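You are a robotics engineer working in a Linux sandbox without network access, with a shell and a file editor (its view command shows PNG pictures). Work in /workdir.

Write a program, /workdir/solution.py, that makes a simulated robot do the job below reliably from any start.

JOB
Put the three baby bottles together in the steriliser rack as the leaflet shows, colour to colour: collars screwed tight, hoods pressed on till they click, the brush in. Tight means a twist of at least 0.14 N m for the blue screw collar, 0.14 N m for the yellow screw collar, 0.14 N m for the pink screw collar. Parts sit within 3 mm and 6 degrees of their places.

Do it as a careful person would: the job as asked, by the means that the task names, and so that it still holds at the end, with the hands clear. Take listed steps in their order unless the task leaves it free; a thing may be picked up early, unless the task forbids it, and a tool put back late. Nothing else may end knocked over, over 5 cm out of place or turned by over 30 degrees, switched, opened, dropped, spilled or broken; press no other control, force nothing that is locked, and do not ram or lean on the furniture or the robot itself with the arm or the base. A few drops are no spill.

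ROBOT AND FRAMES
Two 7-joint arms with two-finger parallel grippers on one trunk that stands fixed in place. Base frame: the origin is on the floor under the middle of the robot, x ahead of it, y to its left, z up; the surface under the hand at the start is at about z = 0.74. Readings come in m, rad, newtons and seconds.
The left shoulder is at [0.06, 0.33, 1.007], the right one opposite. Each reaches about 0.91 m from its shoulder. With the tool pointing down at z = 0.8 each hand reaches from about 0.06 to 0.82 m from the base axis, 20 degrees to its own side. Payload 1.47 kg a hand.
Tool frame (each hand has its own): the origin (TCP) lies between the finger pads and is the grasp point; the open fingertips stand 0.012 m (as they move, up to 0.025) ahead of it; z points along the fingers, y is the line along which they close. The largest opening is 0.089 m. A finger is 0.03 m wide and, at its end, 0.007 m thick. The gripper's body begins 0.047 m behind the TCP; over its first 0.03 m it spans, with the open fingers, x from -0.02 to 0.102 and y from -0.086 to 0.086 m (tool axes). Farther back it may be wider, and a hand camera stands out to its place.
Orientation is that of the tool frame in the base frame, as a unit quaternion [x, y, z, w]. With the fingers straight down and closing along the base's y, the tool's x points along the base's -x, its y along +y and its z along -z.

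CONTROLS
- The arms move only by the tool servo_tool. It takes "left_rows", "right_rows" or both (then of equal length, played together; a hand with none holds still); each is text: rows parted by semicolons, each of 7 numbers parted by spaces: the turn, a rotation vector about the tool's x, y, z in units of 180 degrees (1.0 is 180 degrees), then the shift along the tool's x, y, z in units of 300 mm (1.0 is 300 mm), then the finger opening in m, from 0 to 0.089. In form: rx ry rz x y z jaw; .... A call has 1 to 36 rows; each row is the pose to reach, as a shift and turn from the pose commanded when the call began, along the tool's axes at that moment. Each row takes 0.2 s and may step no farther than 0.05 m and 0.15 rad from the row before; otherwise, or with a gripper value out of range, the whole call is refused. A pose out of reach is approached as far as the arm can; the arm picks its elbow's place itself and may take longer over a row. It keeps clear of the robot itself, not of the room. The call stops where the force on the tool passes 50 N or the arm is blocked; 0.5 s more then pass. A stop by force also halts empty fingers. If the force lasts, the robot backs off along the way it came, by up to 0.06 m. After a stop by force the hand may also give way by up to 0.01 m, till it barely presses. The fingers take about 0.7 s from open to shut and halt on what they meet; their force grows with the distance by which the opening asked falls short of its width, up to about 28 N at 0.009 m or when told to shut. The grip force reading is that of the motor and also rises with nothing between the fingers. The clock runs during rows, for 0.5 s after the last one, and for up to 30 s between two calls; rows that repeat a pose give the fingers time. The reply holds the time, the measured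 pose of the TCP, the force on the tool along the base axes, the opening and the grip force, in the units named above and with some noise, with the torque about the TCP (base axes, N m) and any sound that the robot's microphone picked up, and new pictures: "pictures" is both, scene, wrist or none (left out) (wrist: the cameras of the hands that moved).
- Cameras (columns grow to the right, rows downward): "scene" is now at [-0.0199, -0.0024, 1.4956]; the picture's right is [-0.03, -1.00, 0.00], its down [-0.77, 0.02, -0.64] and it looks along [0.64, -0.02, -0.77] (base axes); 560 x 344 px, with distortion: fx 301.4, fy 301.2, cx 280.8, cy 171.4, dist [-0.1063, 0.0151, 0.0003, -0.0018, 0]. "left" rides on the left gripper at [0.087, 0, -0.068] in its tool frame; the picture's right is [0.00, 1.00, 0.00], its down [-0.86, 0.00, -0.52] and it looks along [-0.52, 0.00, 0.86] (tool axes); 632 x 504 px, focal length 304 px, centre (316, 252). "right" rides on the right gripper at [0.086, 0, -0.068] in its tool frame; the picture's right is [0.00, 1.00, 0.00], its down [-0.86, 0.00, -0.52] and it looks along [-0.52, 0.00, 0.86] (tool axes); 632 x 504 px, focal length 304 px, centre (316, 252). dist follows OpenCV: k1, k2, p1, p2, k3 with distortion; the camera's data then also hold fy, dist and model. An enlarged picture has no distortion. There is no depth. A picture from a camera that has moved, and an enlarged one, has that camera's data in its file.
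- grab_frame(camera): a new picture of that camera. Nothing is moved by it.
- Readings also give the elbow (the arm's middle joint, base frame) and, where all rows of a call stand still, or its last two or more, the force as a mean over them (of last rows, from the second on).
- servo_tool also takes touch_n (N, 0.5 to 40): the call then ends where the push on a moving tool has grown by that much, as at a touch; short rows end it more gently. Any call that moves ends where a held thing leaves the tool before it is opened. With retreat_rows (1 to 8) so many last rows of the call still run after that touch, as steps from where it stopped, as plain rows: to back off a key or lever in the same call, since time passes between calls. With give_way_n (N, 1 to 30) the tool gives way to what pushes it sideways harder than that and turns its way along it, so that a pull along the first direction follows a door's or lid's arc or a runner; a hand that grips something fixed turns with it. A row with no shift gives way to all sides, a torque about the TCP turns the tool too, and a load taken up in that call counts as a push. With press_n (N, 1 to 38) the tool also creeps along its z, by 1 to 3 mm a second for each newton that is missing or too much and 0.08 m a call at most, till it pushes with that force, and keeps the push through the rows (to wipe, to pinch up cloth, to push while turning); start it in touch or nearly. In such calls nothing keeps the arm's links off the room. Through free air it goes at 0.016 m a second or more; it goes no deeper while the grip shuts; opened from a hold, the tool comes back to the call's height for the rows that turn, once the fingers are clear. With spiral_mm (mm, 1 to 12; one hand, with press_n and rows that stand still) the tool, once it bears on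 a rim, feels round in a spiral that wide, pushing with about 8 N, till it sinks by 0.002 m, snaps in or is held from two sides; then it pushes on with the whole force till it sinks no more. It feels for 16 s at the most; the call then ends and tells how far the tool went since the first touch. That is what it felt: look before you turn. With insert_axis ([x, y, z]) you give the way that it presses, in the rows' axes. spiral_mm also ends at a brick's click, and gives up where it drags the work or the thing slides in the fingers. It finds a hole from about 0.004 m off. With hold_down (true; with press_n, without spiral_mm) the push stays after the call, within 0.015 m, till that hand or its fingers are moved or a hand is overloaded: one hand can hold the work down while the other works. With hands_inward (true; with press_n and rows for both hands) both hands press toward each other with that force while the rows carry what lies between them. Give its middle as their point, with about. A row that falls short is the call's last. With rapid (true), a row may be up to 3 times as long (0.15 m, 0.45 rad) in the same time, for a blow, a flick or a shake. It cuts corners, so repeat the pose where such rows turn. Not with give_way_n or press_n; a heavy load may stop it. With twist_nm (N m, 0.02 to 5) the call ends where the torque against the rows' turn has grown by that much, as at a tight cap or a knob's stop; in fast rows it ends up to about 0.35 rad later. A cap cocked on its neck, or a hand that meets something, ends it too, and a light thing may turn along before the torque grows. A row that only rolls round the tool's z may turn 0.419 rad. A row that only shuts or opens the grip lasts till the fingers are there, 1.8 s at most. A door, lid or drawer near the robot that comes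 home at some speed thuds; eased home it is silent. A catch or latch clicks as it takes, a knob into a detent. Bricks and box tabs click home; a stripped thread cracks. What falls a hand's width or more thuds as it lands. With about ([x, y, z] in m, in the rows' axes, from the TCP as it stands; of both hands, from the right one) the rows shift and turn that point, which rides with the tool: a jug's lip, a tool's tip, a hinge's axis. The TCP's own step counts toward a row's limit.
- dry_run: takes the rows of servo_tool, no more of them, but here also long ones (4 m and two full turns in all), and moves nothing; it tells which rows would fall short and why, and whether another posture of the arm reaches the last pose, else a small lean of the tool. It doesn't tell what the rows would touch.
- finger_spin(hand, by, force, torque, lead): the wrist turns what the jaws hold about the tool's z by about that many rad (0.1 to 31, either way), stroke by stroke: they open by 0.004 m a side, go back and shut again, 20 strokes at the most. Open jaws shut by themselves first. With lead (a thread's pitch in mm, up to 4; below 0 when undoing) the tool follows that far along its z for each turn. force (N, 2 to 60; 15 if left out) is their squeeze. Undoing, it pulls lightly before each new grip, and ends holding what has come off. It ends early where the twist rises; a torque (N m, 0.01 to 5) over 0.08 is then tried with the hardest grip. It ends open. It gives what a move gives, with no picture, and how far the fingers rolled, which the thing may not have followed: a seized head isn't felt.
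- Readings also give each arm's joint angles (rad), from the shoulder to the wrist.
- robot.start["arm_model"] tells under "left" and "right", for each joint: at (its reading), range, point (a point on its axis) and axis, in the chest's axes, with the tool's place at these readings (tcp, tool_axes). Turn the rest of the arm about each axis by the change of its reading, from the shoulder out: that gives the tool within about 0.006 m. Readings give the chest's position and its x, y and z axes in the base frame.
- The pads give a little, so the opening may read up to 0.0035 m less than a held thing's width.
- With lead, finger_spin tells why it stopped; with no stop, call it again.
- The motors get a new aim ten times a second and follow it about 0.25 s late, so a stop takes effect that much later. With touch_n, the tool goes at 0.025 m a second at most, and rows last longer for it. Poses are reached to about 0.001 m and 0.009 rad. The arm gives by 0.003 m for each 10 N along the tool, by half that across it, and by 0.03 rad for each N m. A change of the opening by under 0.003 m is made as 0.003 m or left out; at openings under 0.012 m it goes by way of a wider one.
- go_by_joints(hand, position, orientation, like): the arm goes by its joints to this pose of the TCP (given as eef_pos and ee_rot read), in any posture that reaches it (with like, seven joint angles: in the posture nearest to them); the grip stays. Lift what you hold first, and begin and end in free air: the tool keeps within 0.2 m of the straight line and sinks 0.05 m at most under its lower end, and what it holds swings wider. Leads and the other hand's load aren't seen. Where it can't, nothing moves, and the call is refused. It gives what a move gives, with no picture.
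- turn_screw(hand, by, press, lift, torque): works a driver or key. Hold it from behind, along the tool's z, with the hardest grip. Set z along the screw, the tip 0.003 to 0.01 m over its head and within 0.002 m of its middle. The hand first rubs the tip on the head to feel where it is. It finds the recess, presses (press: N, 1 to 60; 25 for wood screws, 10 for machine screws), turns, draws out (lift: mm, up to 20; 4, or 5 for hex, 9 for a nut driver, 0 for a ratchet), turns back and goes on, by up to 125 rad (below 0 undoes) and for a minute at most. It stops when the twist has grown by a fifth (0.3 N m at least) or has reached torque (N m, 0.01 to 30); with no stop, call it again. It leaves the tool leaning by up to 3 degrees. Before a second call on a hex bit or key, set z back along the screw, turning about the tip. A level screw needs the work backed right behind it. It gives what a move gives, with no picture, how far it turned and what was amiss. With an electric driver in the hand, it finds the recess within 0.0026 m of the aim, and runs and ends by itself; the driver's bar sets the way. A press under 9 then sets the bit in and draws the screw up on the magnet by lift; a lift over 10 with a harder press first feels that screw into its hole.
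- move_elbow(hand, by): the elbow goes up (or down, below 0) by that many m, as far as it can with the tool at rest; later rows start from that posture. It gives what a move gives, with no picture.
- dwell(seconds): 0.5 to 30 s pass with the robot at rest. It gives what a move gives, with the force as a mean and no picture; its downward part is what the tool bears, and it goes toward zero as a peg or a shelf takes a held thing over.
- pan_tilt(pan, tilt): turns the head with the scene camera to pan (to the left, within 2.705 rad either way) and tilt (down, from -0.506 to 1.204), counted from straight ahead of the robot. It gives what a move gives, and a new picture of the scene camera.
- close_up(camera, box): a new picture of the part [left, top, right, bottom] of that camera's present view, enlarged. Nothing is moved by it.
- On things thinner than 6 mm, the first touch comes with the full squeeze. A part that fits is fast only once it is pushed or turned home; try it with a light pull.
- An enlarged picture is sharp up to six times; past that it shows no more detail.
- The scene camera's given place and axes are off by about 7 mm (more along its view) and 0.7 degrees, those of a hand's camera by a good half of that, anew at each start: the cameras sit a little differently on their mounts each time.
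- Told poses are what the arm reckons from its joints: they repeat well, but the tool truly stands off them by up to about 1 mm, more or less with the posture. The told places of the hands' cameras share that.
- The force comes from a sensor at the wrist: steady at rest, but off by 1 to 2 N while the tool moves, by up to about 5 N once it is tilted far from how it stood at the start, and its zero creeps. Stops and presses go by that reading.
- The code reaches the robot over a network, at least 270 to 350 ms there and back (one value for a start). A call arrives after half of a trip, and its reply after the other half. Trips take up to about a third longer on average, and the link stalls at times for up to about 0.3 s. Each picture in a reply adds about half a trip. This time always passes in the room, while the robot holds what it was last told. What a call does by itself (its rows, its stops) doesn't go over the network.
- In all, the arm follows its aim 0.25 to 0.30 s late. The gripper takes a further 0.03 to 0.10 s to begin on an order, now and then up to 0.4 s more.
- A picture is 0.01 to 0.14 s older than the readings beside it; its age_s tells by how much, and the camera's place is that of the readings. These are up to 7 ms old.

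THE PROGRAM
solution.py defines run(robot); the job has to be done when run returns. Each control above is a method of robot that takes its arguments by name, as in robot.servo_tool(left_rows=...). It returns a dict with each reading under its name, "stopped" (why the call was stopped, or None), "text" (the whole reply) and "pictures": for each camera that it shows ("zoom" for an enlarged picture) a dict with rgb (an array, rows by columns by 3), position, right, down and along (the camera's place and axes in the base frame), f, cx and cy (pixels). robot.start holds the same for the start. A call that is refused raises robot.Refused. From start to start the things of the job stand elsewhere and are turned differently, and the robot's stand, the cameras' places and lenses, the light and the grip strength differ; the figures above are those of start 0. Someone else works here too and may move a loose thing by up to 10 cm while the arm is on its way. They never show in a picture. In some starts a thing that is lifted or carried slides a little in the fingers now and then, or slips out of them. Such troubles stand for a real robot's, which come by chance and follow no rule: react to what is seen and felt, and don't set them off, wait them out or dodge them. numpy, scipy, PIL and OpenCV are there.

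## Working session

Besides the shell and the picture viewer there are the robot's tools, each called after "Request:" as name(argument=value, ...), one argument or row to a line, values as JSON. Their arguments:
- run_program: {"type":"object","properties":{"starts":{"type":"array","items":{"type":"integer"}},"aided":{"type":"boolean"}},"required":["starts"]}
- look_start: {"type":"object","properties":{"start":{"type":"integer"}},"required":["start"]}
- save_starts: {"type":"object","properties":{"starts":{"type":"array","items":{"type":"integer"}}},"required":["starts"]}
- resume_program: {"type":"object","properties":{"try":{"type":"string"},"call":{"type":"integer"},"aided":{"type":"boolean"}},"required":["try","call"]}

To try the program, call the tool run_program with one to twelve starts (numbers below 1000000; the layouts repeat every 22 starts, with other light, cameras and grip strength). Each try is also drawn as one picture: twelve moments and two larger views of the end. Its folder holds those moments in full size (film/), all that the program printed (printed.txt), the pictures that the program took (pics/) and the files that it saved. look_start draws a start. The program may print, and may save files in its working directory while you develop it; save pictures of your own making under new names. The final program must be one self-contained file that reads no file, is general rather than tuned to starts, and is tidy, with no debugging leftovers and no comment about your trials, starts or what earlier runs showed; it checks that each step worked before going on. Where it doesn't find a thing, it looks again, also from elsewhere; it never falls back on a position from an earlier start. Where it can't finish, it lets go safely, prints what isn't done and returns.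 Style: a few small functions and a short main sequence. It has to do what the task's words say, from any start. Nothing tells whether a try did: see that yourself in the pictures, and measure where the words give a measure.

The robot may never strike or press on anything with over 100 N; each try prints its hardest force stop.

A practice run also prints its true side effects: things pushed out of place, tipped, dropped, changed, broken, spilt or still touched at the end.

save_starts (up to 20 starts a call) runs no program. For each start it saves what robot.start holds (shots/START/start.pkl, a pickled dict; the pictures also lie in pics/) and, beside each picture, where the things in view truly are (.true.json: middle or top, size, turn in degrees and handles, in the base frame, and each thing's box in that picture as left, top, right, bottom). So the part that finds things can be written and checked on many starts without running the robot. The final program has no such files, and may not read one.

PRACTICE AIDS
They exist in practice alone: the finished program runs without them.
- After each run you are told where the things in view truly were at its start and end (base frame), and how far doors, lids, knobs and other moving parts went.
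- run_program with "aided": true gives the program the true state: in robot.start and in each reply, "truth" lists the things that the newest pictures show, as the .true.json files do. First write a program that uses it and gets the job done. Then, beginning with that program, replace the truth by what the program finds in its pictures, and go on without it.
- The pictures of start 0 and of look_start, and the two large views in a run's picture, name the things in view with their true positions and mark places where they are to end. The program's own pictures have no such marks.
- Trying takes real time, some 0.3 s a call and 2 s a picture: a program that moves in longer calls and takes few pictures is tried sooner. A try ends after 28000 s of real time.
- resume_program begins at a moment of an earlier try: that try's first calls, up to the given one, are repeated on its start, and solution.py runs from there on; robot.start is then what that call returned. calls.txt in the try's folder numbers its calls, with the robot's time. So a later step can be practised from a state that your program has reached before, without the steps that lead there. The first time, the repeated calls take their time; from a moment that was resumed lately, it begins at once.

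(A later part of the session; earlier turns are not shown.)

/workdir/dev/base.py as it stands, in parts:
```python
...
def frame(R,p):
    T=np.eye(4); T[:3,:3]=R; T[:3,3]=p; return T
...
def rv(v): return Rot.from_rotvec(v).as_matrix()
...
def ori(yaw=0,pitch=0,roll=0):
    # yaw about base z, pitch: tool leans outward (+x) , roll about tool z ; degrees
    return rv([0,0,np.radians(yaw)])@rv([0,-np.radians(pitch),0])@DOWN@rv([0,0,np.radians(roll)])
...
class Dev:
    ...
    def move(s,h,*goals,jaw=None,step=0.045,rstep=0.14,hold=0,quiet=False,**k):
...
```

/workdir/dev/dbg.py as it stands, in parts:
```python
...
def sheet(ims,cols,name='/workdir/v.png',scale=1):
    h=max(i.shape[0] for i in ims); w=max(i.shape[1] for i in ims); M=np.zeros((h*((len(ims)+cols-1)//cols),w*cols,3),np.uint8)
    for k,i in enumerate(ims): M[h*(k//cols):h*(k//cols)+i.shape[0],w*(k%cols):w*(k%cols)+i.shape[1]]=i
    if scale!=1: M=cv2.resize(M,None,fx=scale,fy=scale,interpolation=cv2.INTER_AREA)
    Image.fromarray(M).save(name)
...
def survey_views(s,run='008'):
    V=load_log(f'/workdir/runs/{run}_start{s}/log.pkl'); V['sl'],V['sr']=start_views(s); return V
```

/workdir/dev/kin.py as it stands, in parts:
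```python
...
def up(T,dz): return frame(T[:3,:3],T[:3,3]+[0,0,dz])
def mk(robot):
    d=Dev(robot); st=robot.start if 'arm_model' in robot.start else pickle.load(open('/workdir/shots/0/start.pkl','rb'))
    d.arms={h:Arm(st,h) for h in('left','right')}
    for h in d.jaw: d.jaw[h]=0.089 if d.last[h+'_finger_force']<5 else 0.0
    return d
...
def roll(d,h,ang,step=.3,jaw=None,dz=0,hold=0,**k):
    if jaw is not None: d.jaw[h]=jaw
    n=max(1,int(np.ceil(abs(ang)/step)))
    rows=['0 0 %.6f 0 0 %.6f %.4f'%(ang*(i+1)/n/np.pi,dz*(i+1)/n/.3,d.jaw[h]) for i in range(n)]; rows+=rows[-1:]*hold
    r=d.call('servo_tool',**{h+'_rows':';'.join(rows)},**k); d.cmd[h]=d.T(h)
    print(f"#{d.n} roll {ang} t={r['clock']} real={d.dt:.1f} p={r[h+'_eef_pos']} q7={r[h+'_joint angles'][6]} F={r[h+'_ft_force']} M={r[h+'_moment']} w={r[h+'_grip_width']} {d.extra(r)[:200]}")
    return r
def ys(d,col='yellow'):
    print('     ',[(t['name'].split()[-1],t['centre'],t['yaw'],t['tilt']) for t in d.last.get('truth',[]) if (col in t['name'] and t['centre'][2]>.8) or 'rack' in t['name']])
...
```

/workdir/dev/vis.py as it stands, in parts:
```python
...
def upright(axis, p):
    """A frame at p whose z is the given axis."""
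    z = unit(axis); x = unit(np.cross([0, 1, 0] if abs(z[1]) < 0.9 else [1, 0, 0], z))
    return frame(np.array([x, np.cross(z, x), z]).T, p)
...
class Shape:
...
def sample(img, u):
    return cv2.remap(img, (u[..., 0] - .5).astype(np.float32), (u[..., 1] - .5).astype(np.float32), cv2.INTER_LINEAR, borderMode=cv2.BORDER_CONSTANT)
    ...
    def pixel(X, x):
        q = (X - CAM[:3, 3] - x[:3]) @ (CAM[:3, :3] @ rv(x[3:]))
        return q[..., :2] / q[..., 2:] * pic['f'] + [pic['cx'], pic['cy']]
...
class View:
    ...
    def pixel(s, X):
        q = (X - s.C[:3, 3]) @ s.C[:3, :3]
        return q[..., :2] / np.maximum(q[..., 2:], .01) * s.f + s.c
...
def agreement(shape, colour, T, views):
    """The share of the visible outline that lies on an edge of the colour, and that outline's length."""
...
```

Request:
resume_program(
  try="011_start7",
  call=20,
  aided=true,
)

```text
start 7: the program ran to its end; ended at 89 s after 11 calls; force stops 0; side effects: baby bottle yellow is still touched; picture: runs/023_start7/film.png
truly, at the start (base frame, m): blue baby bottle middle [0.727, -0.112, 0.808], turned -14.0 degrees; vent tube middle [0.706, 0.464, 0.766], turned 96.0 degrees; rubber teat middle [0.491, 0.338, 0.773], turned -165.0 degrees; yellow baby bottle middle [0.693, 0.088, 0.808], turned 15.0 degrees; vent tube middle [0.642, 0.311, 0.766], turned 127.0 degrees; rubber teat middle [0.569, 0.275, 0.773], turned 83.0 degrees; pink baby bottle middle [0.697, -0.246, 0.808], turned 79.0 degrees; vent tube middle [0.451, 0.074, 0.777], turned -28.0 degrees; rubber teat middle [0.681, 0.381, 0.773], turned 15.0 degrees; teat brush middle [0.723, 0.023, 0.808], turned 90.0 degrees; blue screw collar middle [0.469, -0.133, 0.766], turned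 142.0 degrees; blue bottle hood middle [0.759, 0.384, 0.773], turned 32.0 degrees; yellow screw collar middle [0.516, -0.263, 0.766], turned 84.0 degrees; yellow bottle hood middle [0.609, -0.294, 0.773], turned 117.0 degrees; pink screw collar middle [0.608, -0.092, 0.766], turned 90.0 degrees; pink bottle hood middle [0.442, 0.19, 0.769], turned -2.0 degrees
truly, at the end (base frame, m): blue baby bottle middle [0.727, -0.112, 0.808], turned -14.0 degrees; vent tube middle [0.706, 0.466, 0.766], turned 96.0 degrees; rubber teat middle [0.491, 0.338, 0.773], turned -165.0 degrees; yellow baby bottle middle [0.54, 0.108, 0.816], turned 31.0 degrees; vent tube middle [0.641, 0.313, 0.766], turned 127.0 degrees; rubber teat middle [0.569, 0.275, 0.773], turned 83.0 degrees; pink baby bottle middle [0.697, -0.246, 0.808], turned 79.0 degrees; vent tube middle [0.451, 0.074, 0.777], turned -28.0 degrees; rubber teat middle [0.681, 0.381, 0.773], turned 15.0 degrees; teat brush middle [0.601, 0.06, 0.816], turned 89.0 degrees; blue screw collar middle [0.469, -0.133, 0.766], turned 142.0 degrees; blue bottle hood middle [0.759, 0.384, 0.773], turned 32.0 degrees; yellow screw collar middle [0.516, -0.263, 0.766], turned 84.0 degrees; yellow bottle hood middle [0.609, -0.294, 0.773], turned 117.0 degrees; pink screw collar middle [0.608, -0.092, 0.766], turned 90.0 degrees; pink bottle hood middle [0.442, 0.19, 0.769], turned -2.0 degrees
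(1.5, 0) [ 1.3 -0.2 24.5] [-0.7, 0.3, -0.1] True
   spiral [-1.2  2.8  0. ] [-3.2, -2.4, 8.8] [-0.06, -0.04, -0.04] 19.1 the left tool went since the first touch: [-0.0028, 0.0033, 0.0001]
      [('bottle', [0.542, 0.106, 0.816], 32.0, 1)]
(-2.5, 0) [-3.   4.9  0.1] [-0.5, 1.1, 0.6] True
(0, -3) [ 0.3 -4.1 28.1] [-0.2, 0.0, 0.5] True
   spiral [ 1.8 -7.1 27.7] [1.9, 1.1, 7.7] [-0.04, -0.1, 0.02] 17.4 the left tool went since the first touch: [0.0008, -0.0028, -0.0003]
      [('bottle', [0.545, 0.096, 0.844], 30.0, 1)]
(2, 2) [-1.3  1.8 27. ] [-0.4, 0.6, -0.1] True
   spiral [-2.6  4.3  0.2] [0.0, 0.2, 0.6] [-0.01, -0.04, 0.01] 4.1 the left tool went since the first touch: [-0.0014, 0.002, -0.0261] | stopped in row 1 (left hand): it sank and bears again, or is held from two sides; the commanded pose is now the measured one
      [('bottle', [0.54, 0.108, 0.816], 31.0, 1)]
```

```bash
cd /workdir/dev; cat >> kin.py <<'E'
def twist(d,h,P,offs,lift,dz=.0015,amp=.2,n=8,start=.016):
    for o in offs:
        Q=frame(P[:3,:3],P[:3,3]+[o[0]/1000,o[1]/1000,0])
        d.move(h,up(d.cmd[h],max(0,P[2,3]+lift-d.cmd[h][2,3])),up(Q,lift),up(Q,start),quiet=True); t=d.last['clock']
        G=[frame(rv([0,0,amp*[.5,1,.5,0,-.5,-1,-.5,0][i%8]])@Q[:3,:3],Q[:3,3]+[0,0,z]) for i,z in enumerate(np.arange(start-dz,-.004,-dz))]
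        r=d.move(h,*G,touch_n=n,quiet=True,rstep=.151); e=(np.array(r[h+'_eef_pos'])-P[:3,3])*1000
        print(o,np.round(e,1),r[h+'_ft_force'],bool(r['stopped']),round(r['clock']-t,1)); ys(d)
        print('     ',[(t['name'].split()[-1],t['centre']) for t in d.last.get('truth',[]) if t['centre'][2]>.81 and 'yellow' not in t['name']])
E
cat > e6.py <<'E'
def run(robot):
    d=mk(robot); h='right'; P=frame(ori(180),[.543,.1028,.8912])
    twist(d,h,P,[(1.5,1),(-1.5,0),(0,-2),(2,1),(-2,-1.5)],.022,amp=.28,n=6)
E
cat base.py kin.py e6.py > ../solution.py
```

```text
(no output)
```

Request:
resume_program(
  try="014_start7",
  call=53,
  aided=true,
)

```text
start 7: the program ran to its end; ended at 121 s after 10 calls; force stops 0; side effects: baby collar yellow is still touched; picture: runs/024_start7/film.png
truly, at the start (base frame, m): blue baby bottle middle [0.727, -0.112, 0.808], turned -14.0 degrees; vent tube middle [0.706, 0.464, 0.766], turned 96.0 degrees; rubber teat middle [0.491, 0.338, 0.773], turned -165.0 degrees; yellow baby bottle middle [0.693, 0.088, 0.808], turned 15.0 degrees; vent tube middle [0.642, 0.311, 0.766], turned 127.0 degrees; rubber teat middle [0.569, 0.275, 0.773], turned 83.0 degrees; pink baby bottle middle [0.697, -0.246, 0.808], turned 79.0 degrees; vent tube middle [0.451, 0.074, 0.777], turned -28.0 degrees; rubber teat middle [0.681, 0.381, 0.773], turned 15.0 degrees; teat brush middle [0.723, 0.023, 0.808], turned 90.0 degrees; blue screw collar middle [0.469, -0.133, 0.766], turned 142.0 degrees; blue bottle hood middle [0.759, 0.384, 0.773], turned 32.0 degrees; yellow screw collar middle [0.516, -0.263, 0.766], turned 84.0 degrees; yellow bottle hood middle [0.609, -0.294, 0.773], turned 117.0 degrees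; pink screw collar middle [0.608, -0.092, 0.766], turned 90.0 degrees; pink bottle hood middle [0.442, 0.19, 0.769], turned -2.0 degrees
truly, at the end (base frame, m): blue baby bottle middle [0.727, -0.112, 0.808], turned -14.0 degrees; vent tube middle [0.706, 0.466, 0.766], turned 96.0 degrees; rubber teat middle [0.542, 0.102, 0.897], turned -108.0 degrees; yellow baby bottle middle [0.543, 0.102, 0.816], turned 82.0 degrees; vent tube middle [0.641, 0.313, 0.766], turned 127.0 degrees; rubber teat middle [0.569, 0.275, 0.773], turned 83.0 degrees; pink baby bottle middle [0.697, -0.246, 0.808], turned 79.0 degrees; vent tube middle [0.543, 0.103, 0.852], turned 24.0 degrees; rubber teat middle [0.681, 0.381, 0.773], turned 15.0 degrees; teat brush middle [0.605, 0.055, 0.816], turned 90.0 degrees; blue screw collar middle [0.469, -0.133, 0.766], turned 142.0 degrees; blue bottle hood middle [0.759, 0.384, 0.773], turned 32.0 degrees; yellow screw collar middle [0.543, 0.102, 0.879], turned 77.0 degrees; yellow bottle hood middle [0.609, -0.294, 0.773], turned 117.0 degrees; pink screw collar middle [0.608, -0.092, 0.766], turned 90.0 degrees; pink bottle hood middle [0.442, 0.19, 0.769], turned -2.0 degrees
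(1.5, 1) [1.6 1.5 0. ] [-1.7, -1.2, 4.1] False 3.5
      [('bottle', [0.544, 0.104, 0.816], 27.0, 1), ('collar', [0.545, 0.104, 0.88], 76.0, 1)]
      [('teat', [0.546, 0.104, 0.897]), ('tube', [0.545, 0.104, 0.852]), ('brush', [0.605, 0.056, 0.816])]
(-1.5, 0) [-0.7  0.3 -0.3] [0.4, -0.6, 3.5] False 3.5
      [('bottle', [0.543, 0.103, 0.816], 38.0, 0), ('collar', [0.543, 0.103, 0.88], 77.0, 0)]
      [('teat', [0.543, 0.103, 0.897]), ('tube', [0.544, 0.103, 0.852]), ('brush', [0.605, 0.056, 0.816])]
(0, -2) [ 0.7 -0.7 -0.4] [-1.0, 1.4, 3.9] False 3.4
      [('bottle', [0.544, 0.102, 0.816], 54.0, 0), ('collar', [0.544, 0.102, 0.879], 77.0, 0)]
      [('teat', [0.544, 0.102, 0.897]), ('tube', [0.544, 0.103, 0.852]), ('brush', [0.605, 0.055, 0.816])]
(2, 1) [ 2.4  1.2 -0.1] [-1.7, -1.5, 3.9] False 3.4
      [('bottle', [0.544, 0.103, 0.817], 70.0, 2), ('collar', [0.546, 0.104, 0.88], 77.0, 2)]
      [('teat', [0.547, 0.104, 0.898]), ('tube', [0.545, 0.104, 0.852]), ('brush', [0.605, 0.055, 0.816])]
(-2, -1.5) [-1.  -0.7 -0.6] [-0.1, -0.3, 3.3] False 3.4
      [('bottle', [0.543, 0.102, 0.816], 82.0, 0), ('collar', [0.542, 0.102, 0.879], 77.0, 0)]
      [('teat', [0.542, 0.103, 0.897]), ('tube', [0.543, 0.103, 0.852]), ('brush', [0.605, 0.055, 0.816])]
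```

```bash
cd /workdir/dev; cat > e6.py <<'E'
def run(robot):
    d=mk(robot); h='left'; P=frame(ori(-5,8,180),[.543,.1028,.838])
    twist(d,h,P,[(1.5,0),(-2,0),(0,-2),(2,2)],.034,amp=.28,n=6,start=.031)
E
cat base.py kin.py e6.py > ../solution.py
```

```text
(no output)
```

Request:
resume_program(
  try="011_start7",
  call=20,
  aided=true,
)

```text
start 7: the program ran to its end; ended at 62 s after 8 calls; force stops 0; side effects: baby bottle yellow is still touched; picture: runs/025_start7/film.png
truly, at the start (base frame, m): blue baby bottle middle [0.727, -0.112, 0.808], turned -14.0 degrees; vent tube middle [0.706, 0.464, 0.766], turned 96.0 degrees; rubber teat middle [0.491, 0.338, 0.773], turned -165.0 degrees; yellow baby bottle middle [0.693, 0.088, 0.808], turned 15.0 degrees; vent tube middle [0.642, 0.311, 0.766], turned 127.0 degrees; rubber teat middle [0.569, 0.275, 0.773], turned 83.0 degrees; pink baby bottle middle [0.697, -0.246, 0.808], turned 79.0 degrees; vent tube middle [0.451, 0.074, 0.777], turned -28.0 degrees; rubber teat middle [0.681, 0.381, 0.773], turned 15.0 degrees; teat brush middle [0.723, 0.023, 0.808], turned 90.0 degrees; blue screw collar middle [0.469, -0.133, 0.766], turned 142.0 degrees; blue bottle hood middle [0.759, 0.384, 0.773], turned 32.0 degrees; yellow screw collar middle [0.516, -0.263, 0.766], turned 84.0 degrees; yellow bottle hood middle [0.609, -0.294, 0.773], turned 117.0 degrees; pink screw collar middle [0.608, -0.092, 0.766], turned 90.0 degrees; pink bottle hood middle [0.442, 0.19, 0.769], turned -2.0 degrees
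truly, at the end (base frame, m): blue baby bottle middle [0.727, -0.112, 0.808], turned -14.0 degrees; vent tube middle [0.706, 0.466, 0.766], turned 96.0 degrees; rubber teat middle [0.491, 0.338, 0.773], turned -165.0 degrees; yellow baby bottle middle [0.546, 0.106, 0.844], turned 37.0 degrees; vent tube middle [0.641, 0.313, 0.766], turned 127.0 degrees; rubber teat middle [0.569, 0.275, 0.773], turned 83.0 degrees; pink baby bottle middle [0.697, -0.246, 0.808], turned 79.0 degrees; vent tube middle [0.451, 0.074, 0.777], turned -28.0 degrees; rubber teat middle [0.681, 0.381, 0.773], turned 15.0 degrees; teat brush middle [0.604, 0.055, 0.816], turned 90.0 degrees; blue screw collar middle [0.469, -0.133, 0.766], turned 142.0 degrees; blue bottle hood middle [0.759, 0.384, 0.773], turned 32.0 degrees; yellow screw collar middle [0.516, -0.263, 0.766], turned 84.0 degrees; yellow bottle hood middle [0.609, -0.294, 0.773], turned 117.0 degrees; pink screw collar middle [0.608, -0.092, 0.766], turned 90.0 degrees; pink bottle hood middle [0.442, 0.19, 0.769], turned -2.0 degrees
(1.5, 0) [ 1.5 -0.2  0.1] [-0.2, 0.2, 0.0] True 5.7
      [('bottle', [0.545, 0.103, 0.816], 18.0, 0)]
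      [('brush', [0.606, 0.056, 0.816])]
(-2, 0) [-0.1 -0.1  0.1] [0.2, 0.4, 0.2] True 5.7
      [('bottle', [0.543, 0.103, 0.816], 18.0, 0)]
      [('brush', [0.604, 0.056, 0.816])]
(0, -2) [-0.6 -1.9 -0.1] [-0.5, 0.6, 0.7] True 5.6
      [('bottle', [0.542, 0.102, 0.816], 17.0, 0)]
      [('brush', [0.604, 0.055, 0.816])]
(2, 2) [ 2.8  2.8 28. ] [-0.5, 0.1, 0.7] True 1.9
      [('bottle', [0.546, 0.106, 0.844], 37.0, 0)]
      [('brush', [0.604, 0.055, 0.816])]
```

```bash
cd /workdir/dev; cat > e6.py <<'E'
def run(robot):
    d=mk(robot); h='right'
    roll(d,h,0,jaw=.062); roll(d,h,-.9,step=.41); r=roll(d,h,0,jaw=0)
    for i in range(9):
        r=roll(d,h,.14,hold=1)
        if 'heard' in r['text']: break
E
cat base.py kin.py e6.py > ../solution.py
```

```text
(no output)
```

Request:
resume_program(
  try="017_start7",
  call=114,
)

```text
start 7: the program ran to its end; ended at 221 s after 12 calls; force stops 0; side effects: baby bottle yellow is still touched; baby collar yellow is still touched; picture: runs/026_start7/film.png
truly, at the start (base frame, m): blue baby bottle middle [0.727, -0.112, 0.808], turned -14.0 degrees; vent tube middle [0.706, 0.464, 0.766], turned 96.0 degrees; rubber teat middle [0.491, 0.338, 0.773], turned -165.0 degrees; yellow baby bottle middle [0.693, 0.088, 0.808], turned 15.0 degrees; vent tube middle [0.642, 0.311, 0.766], turned 127.0 degrees; rubber teat middle [0.569, 0.275, 0.773], turned 83.0 degrees; pink baby bottle middle [0.697, -0.246, 0.808], turned 79.0 degrees; vent tube middle [0.451, 0.074, 0.777], turned -28.0 degrees; rubber teat middle [0.681, 0.381, 0.773], turned 15.0 degrees; teat brush middle [0.723, 0.023, 0.808], turned 90.0 degrees; blue screw collar middle [0.469, -0.133, 0.766],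 turned 142.0 degrees; blue bottle hood middle [0.759, 0.384, 0.773], turned 32.0 degrees; yellow screw collar middle [0.516, -0.263, 0.766], turned 84.0 degrees; yellow bottle hood middle [0.609, -0.294, 0.773], turned 117.0 degrees; pink screw collar middle [0.608, -0.092, 0.766], turned 90.0 degrees; pink bottle hood middle [0.442, 0.19, 0.769], turned -2.0 degrees
truly, at the end (base frame, m): blue baby bottle middle [0.727, -0.112, 0.808], turned -14.0 degrees; rubber teat middle [0.544, 0.102, 0.897], turned -159.0 degrees; yellow baby bottle middle [0.544, 0.103, 0.816], turned 29.0 degrees; vent tube middle [0.641, 0.313, 0.766], turned 127.0 degrees; rubber teat middle [0.569, 0.275, 0.773], turned 83.0 degrees; pink baby bottle middle [0.697, -0.246, 0.808], turned 79.0 degrees; vent tube middle [0.544, 0.103, 0.852], turned -29.0 degrees; teat brush middle [0.605, 0.056, 0.816], turned 90.0 degrees; blue screw collar middle [0.469, -0.133, 0.766], turned 142.0 degrees; blue bottle hood middle [0.759, 0.384, 0.773], turned 32.0 degrees; yellow screw collar middle [0.544, 0.102, 0.874], turned 83.0 degrees; yellow bottle hood middle [0.609, -0.294, 0.773], turned 117.0 degrees; pink screw collar middle [0.608, -0.092, 0.766], turned 90.0 degrees; steriliser rack middle [0.566, 0.103, 0.77], turned -90.0 degrees; green drying board middle [0.618, 0.103, 0.769], turned -90.0 degrees; leaflet middle [0.908, 0.093, 0.873], turned -92.0 degrees
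#1 roll 0 t=206.2 real=2.5 p=[0.5431, 0.1035, 0.885] q7=1.187 F=[-0.2, 0.0, 0.1] M=[-0.01, -0.04, 0.01] w=0.0623 
#2 roll -0.9 t=207.7 real=2.8 p=[0.5427, 0.1037, 0.8855] q7=0.347 F=[-0.2, 0.0, -0.1] M=[-0.01, -0.03, 0.02] w=0.0623 
#3 roll 0 t=209.7 real=3.7 p=[0.5431, 0.1032, 0.8855] q7=0.351 F=[0.0, -0.2, 0.0] M=[0.0, 0.0, 0.0] w=0.0529 
#4 roll 0.14 t=210.9 real=2.9 p=[0.5436, 0.1032, 0.8856] q7=0.469 F=[1.3, 0.0, -0.1] M=[-0.01, 0.04, 0.37] w=0.0518 
#5 roll 0.14 t=212.1 real=2.4 p=[0.5429, 0.1031, 0.8856] q7=0.586 F=[1.6, 0.1, 0.1] M=[0.09, 0.0, 0.82] w=0.0526 
#6 roll 0.14 t=213.4 real=2.0 p=[0.542, 0.1032, 0.8856] q7=0.728 F=[-2.2, -0.7, 1.1] M=[-0.04, 0.0, 0.5] w=0.0529 
#7 roll 0.14 t=214.6 real=2.2 p=[0.5435, 0.1026, 0.8857] q7=0.862 F=[1.8, 0.8, 0.7] M=[0.02, -0.01, 0.34] w=0.0518 
#8 roll 0.14 t=215.9 real=2.7 p=[0.5423, 0.1033, 0.8856] q7=0.983 F=[-0.2, -0.3, 0.8] M=[-0.04, 0.0, 0.7] w=0.0529 
#9 roll 0.14 t=217.1 real=2.9 p=[0.5427, 0.1032, 0.8856] q7=1.121 F=[-0.2, 0.1, 0.2] M=[0.0, -0.02, 0.53] w=0.0529 
#10 roll 0.14 t=218.4 real=2.7 p=[0.5425, 0.1037, 0.8857] q7=1.25 F=[-1.5, 1.4, 0.4] M=[0.02, -0.01, 0.41] w=0.0518 
#11 roll 0.14 t=219.6 real=2.6 p=[0.5435, 0.1028, 0.8856] q7=1.375 F=[1.4, -1.0, 0.0] M=[0.02, -0.09, 0.67] w=0.0529 
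#12 roll 0.14 t=220.9 real=2.1 p=[0.542, 0.1046, 0.8859] q7=1.515 F=[-1.8, 0.9, 2.4] M=[-0.06, 0.05, 0.43] w=0.0529
```

```bash
cd /workdir; dev/py <<'E'
import warnings; warnings.simplefilter('ignore')
ims=[]
for s in (0,1,2,3,5,10,12,13,15,18,19,21):
    V=list(survey_views(s).values())
    y0=max((agreement(SHAPES['ring'],'yellow',upright(UP,[.543,y,.757]),V[:4])[0],y) for y in np.arange(-.047,.2,.05))[1]
    def rect(x0,lean,yaw,step):
        A,B=np.meshgrid(np.arange(.34,-.02,-step),np.arange(.32,-.32,-step),indexing='ij'); P=np.stack([x0+A*np.sin(lean)-B*yaw,y0+B,.74+A*np.cos(lean)],-1)
        return np.array([np.where(sample(v.free,v.pixel(P))>.9,sample(v.rgb,v.pixel(P))[...,1],np.nan) for v in V])
    def cost(p):
        I=rect(*p,.003)[:,50:105,50:-50]; I=I/np.nanmedian(I,(1,2),keepdims=True); return np.nanmean(np.nanvar(I,0))
    best=min((cost((x,l,0)),x,l) for x in np.arange(.79,.85,.008) for l in np.arange(.3,.8,.06))
    from scipy.optimize import minimize
    r=minimize(cost,[best[1],best[2],0.001],method='Nelder-Mead',options=dict(initial_simplex=np.array([best[1],best[2],0])+np.r_[np.zeros((1,3)),np.diag([.004,.03,.03])],maxfev=90)); print(s,round(y0,3),r.x)
    I=np.nan_to_num(np.nanmedian(rect(*r.x,.0016),0)); im=np.dstack([(np.clip(I*1.2,0,1)*255).astype(np.uint8)]*3); im[:,::25,0]=255; im[::25,:,0]=255; ims.append(im)
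sheet(ims,4)
E
```

```text
0 0.053 [ 0.8008  0.525  -0.0214]
1 0.053 [0.8129 0.553  0.0116]
2 0.003 [ 0.9324 -0.3097  0.3004]
3 0.053 [ 0.7995  0.5156 -0.0082]
5 -0.047 [ 0.8075  0.5193 -0.0054]
10 0.053 [ 0.805   0.5176 -0.016 ]
12 -0.047 [ 0.7978  0.4908 -0.0145]
13 0.003 [0.8137 0.5494 0.0039]
15 0.153 [ 0.7962  0.547  -0.0011]
18 0.153 [ 0.7969  0.5375 -0.009 ]
19 0.053 [0.8315 0.2368 0.0563]
21 -0.047 [0.7969 0.6137 0.0384]
```

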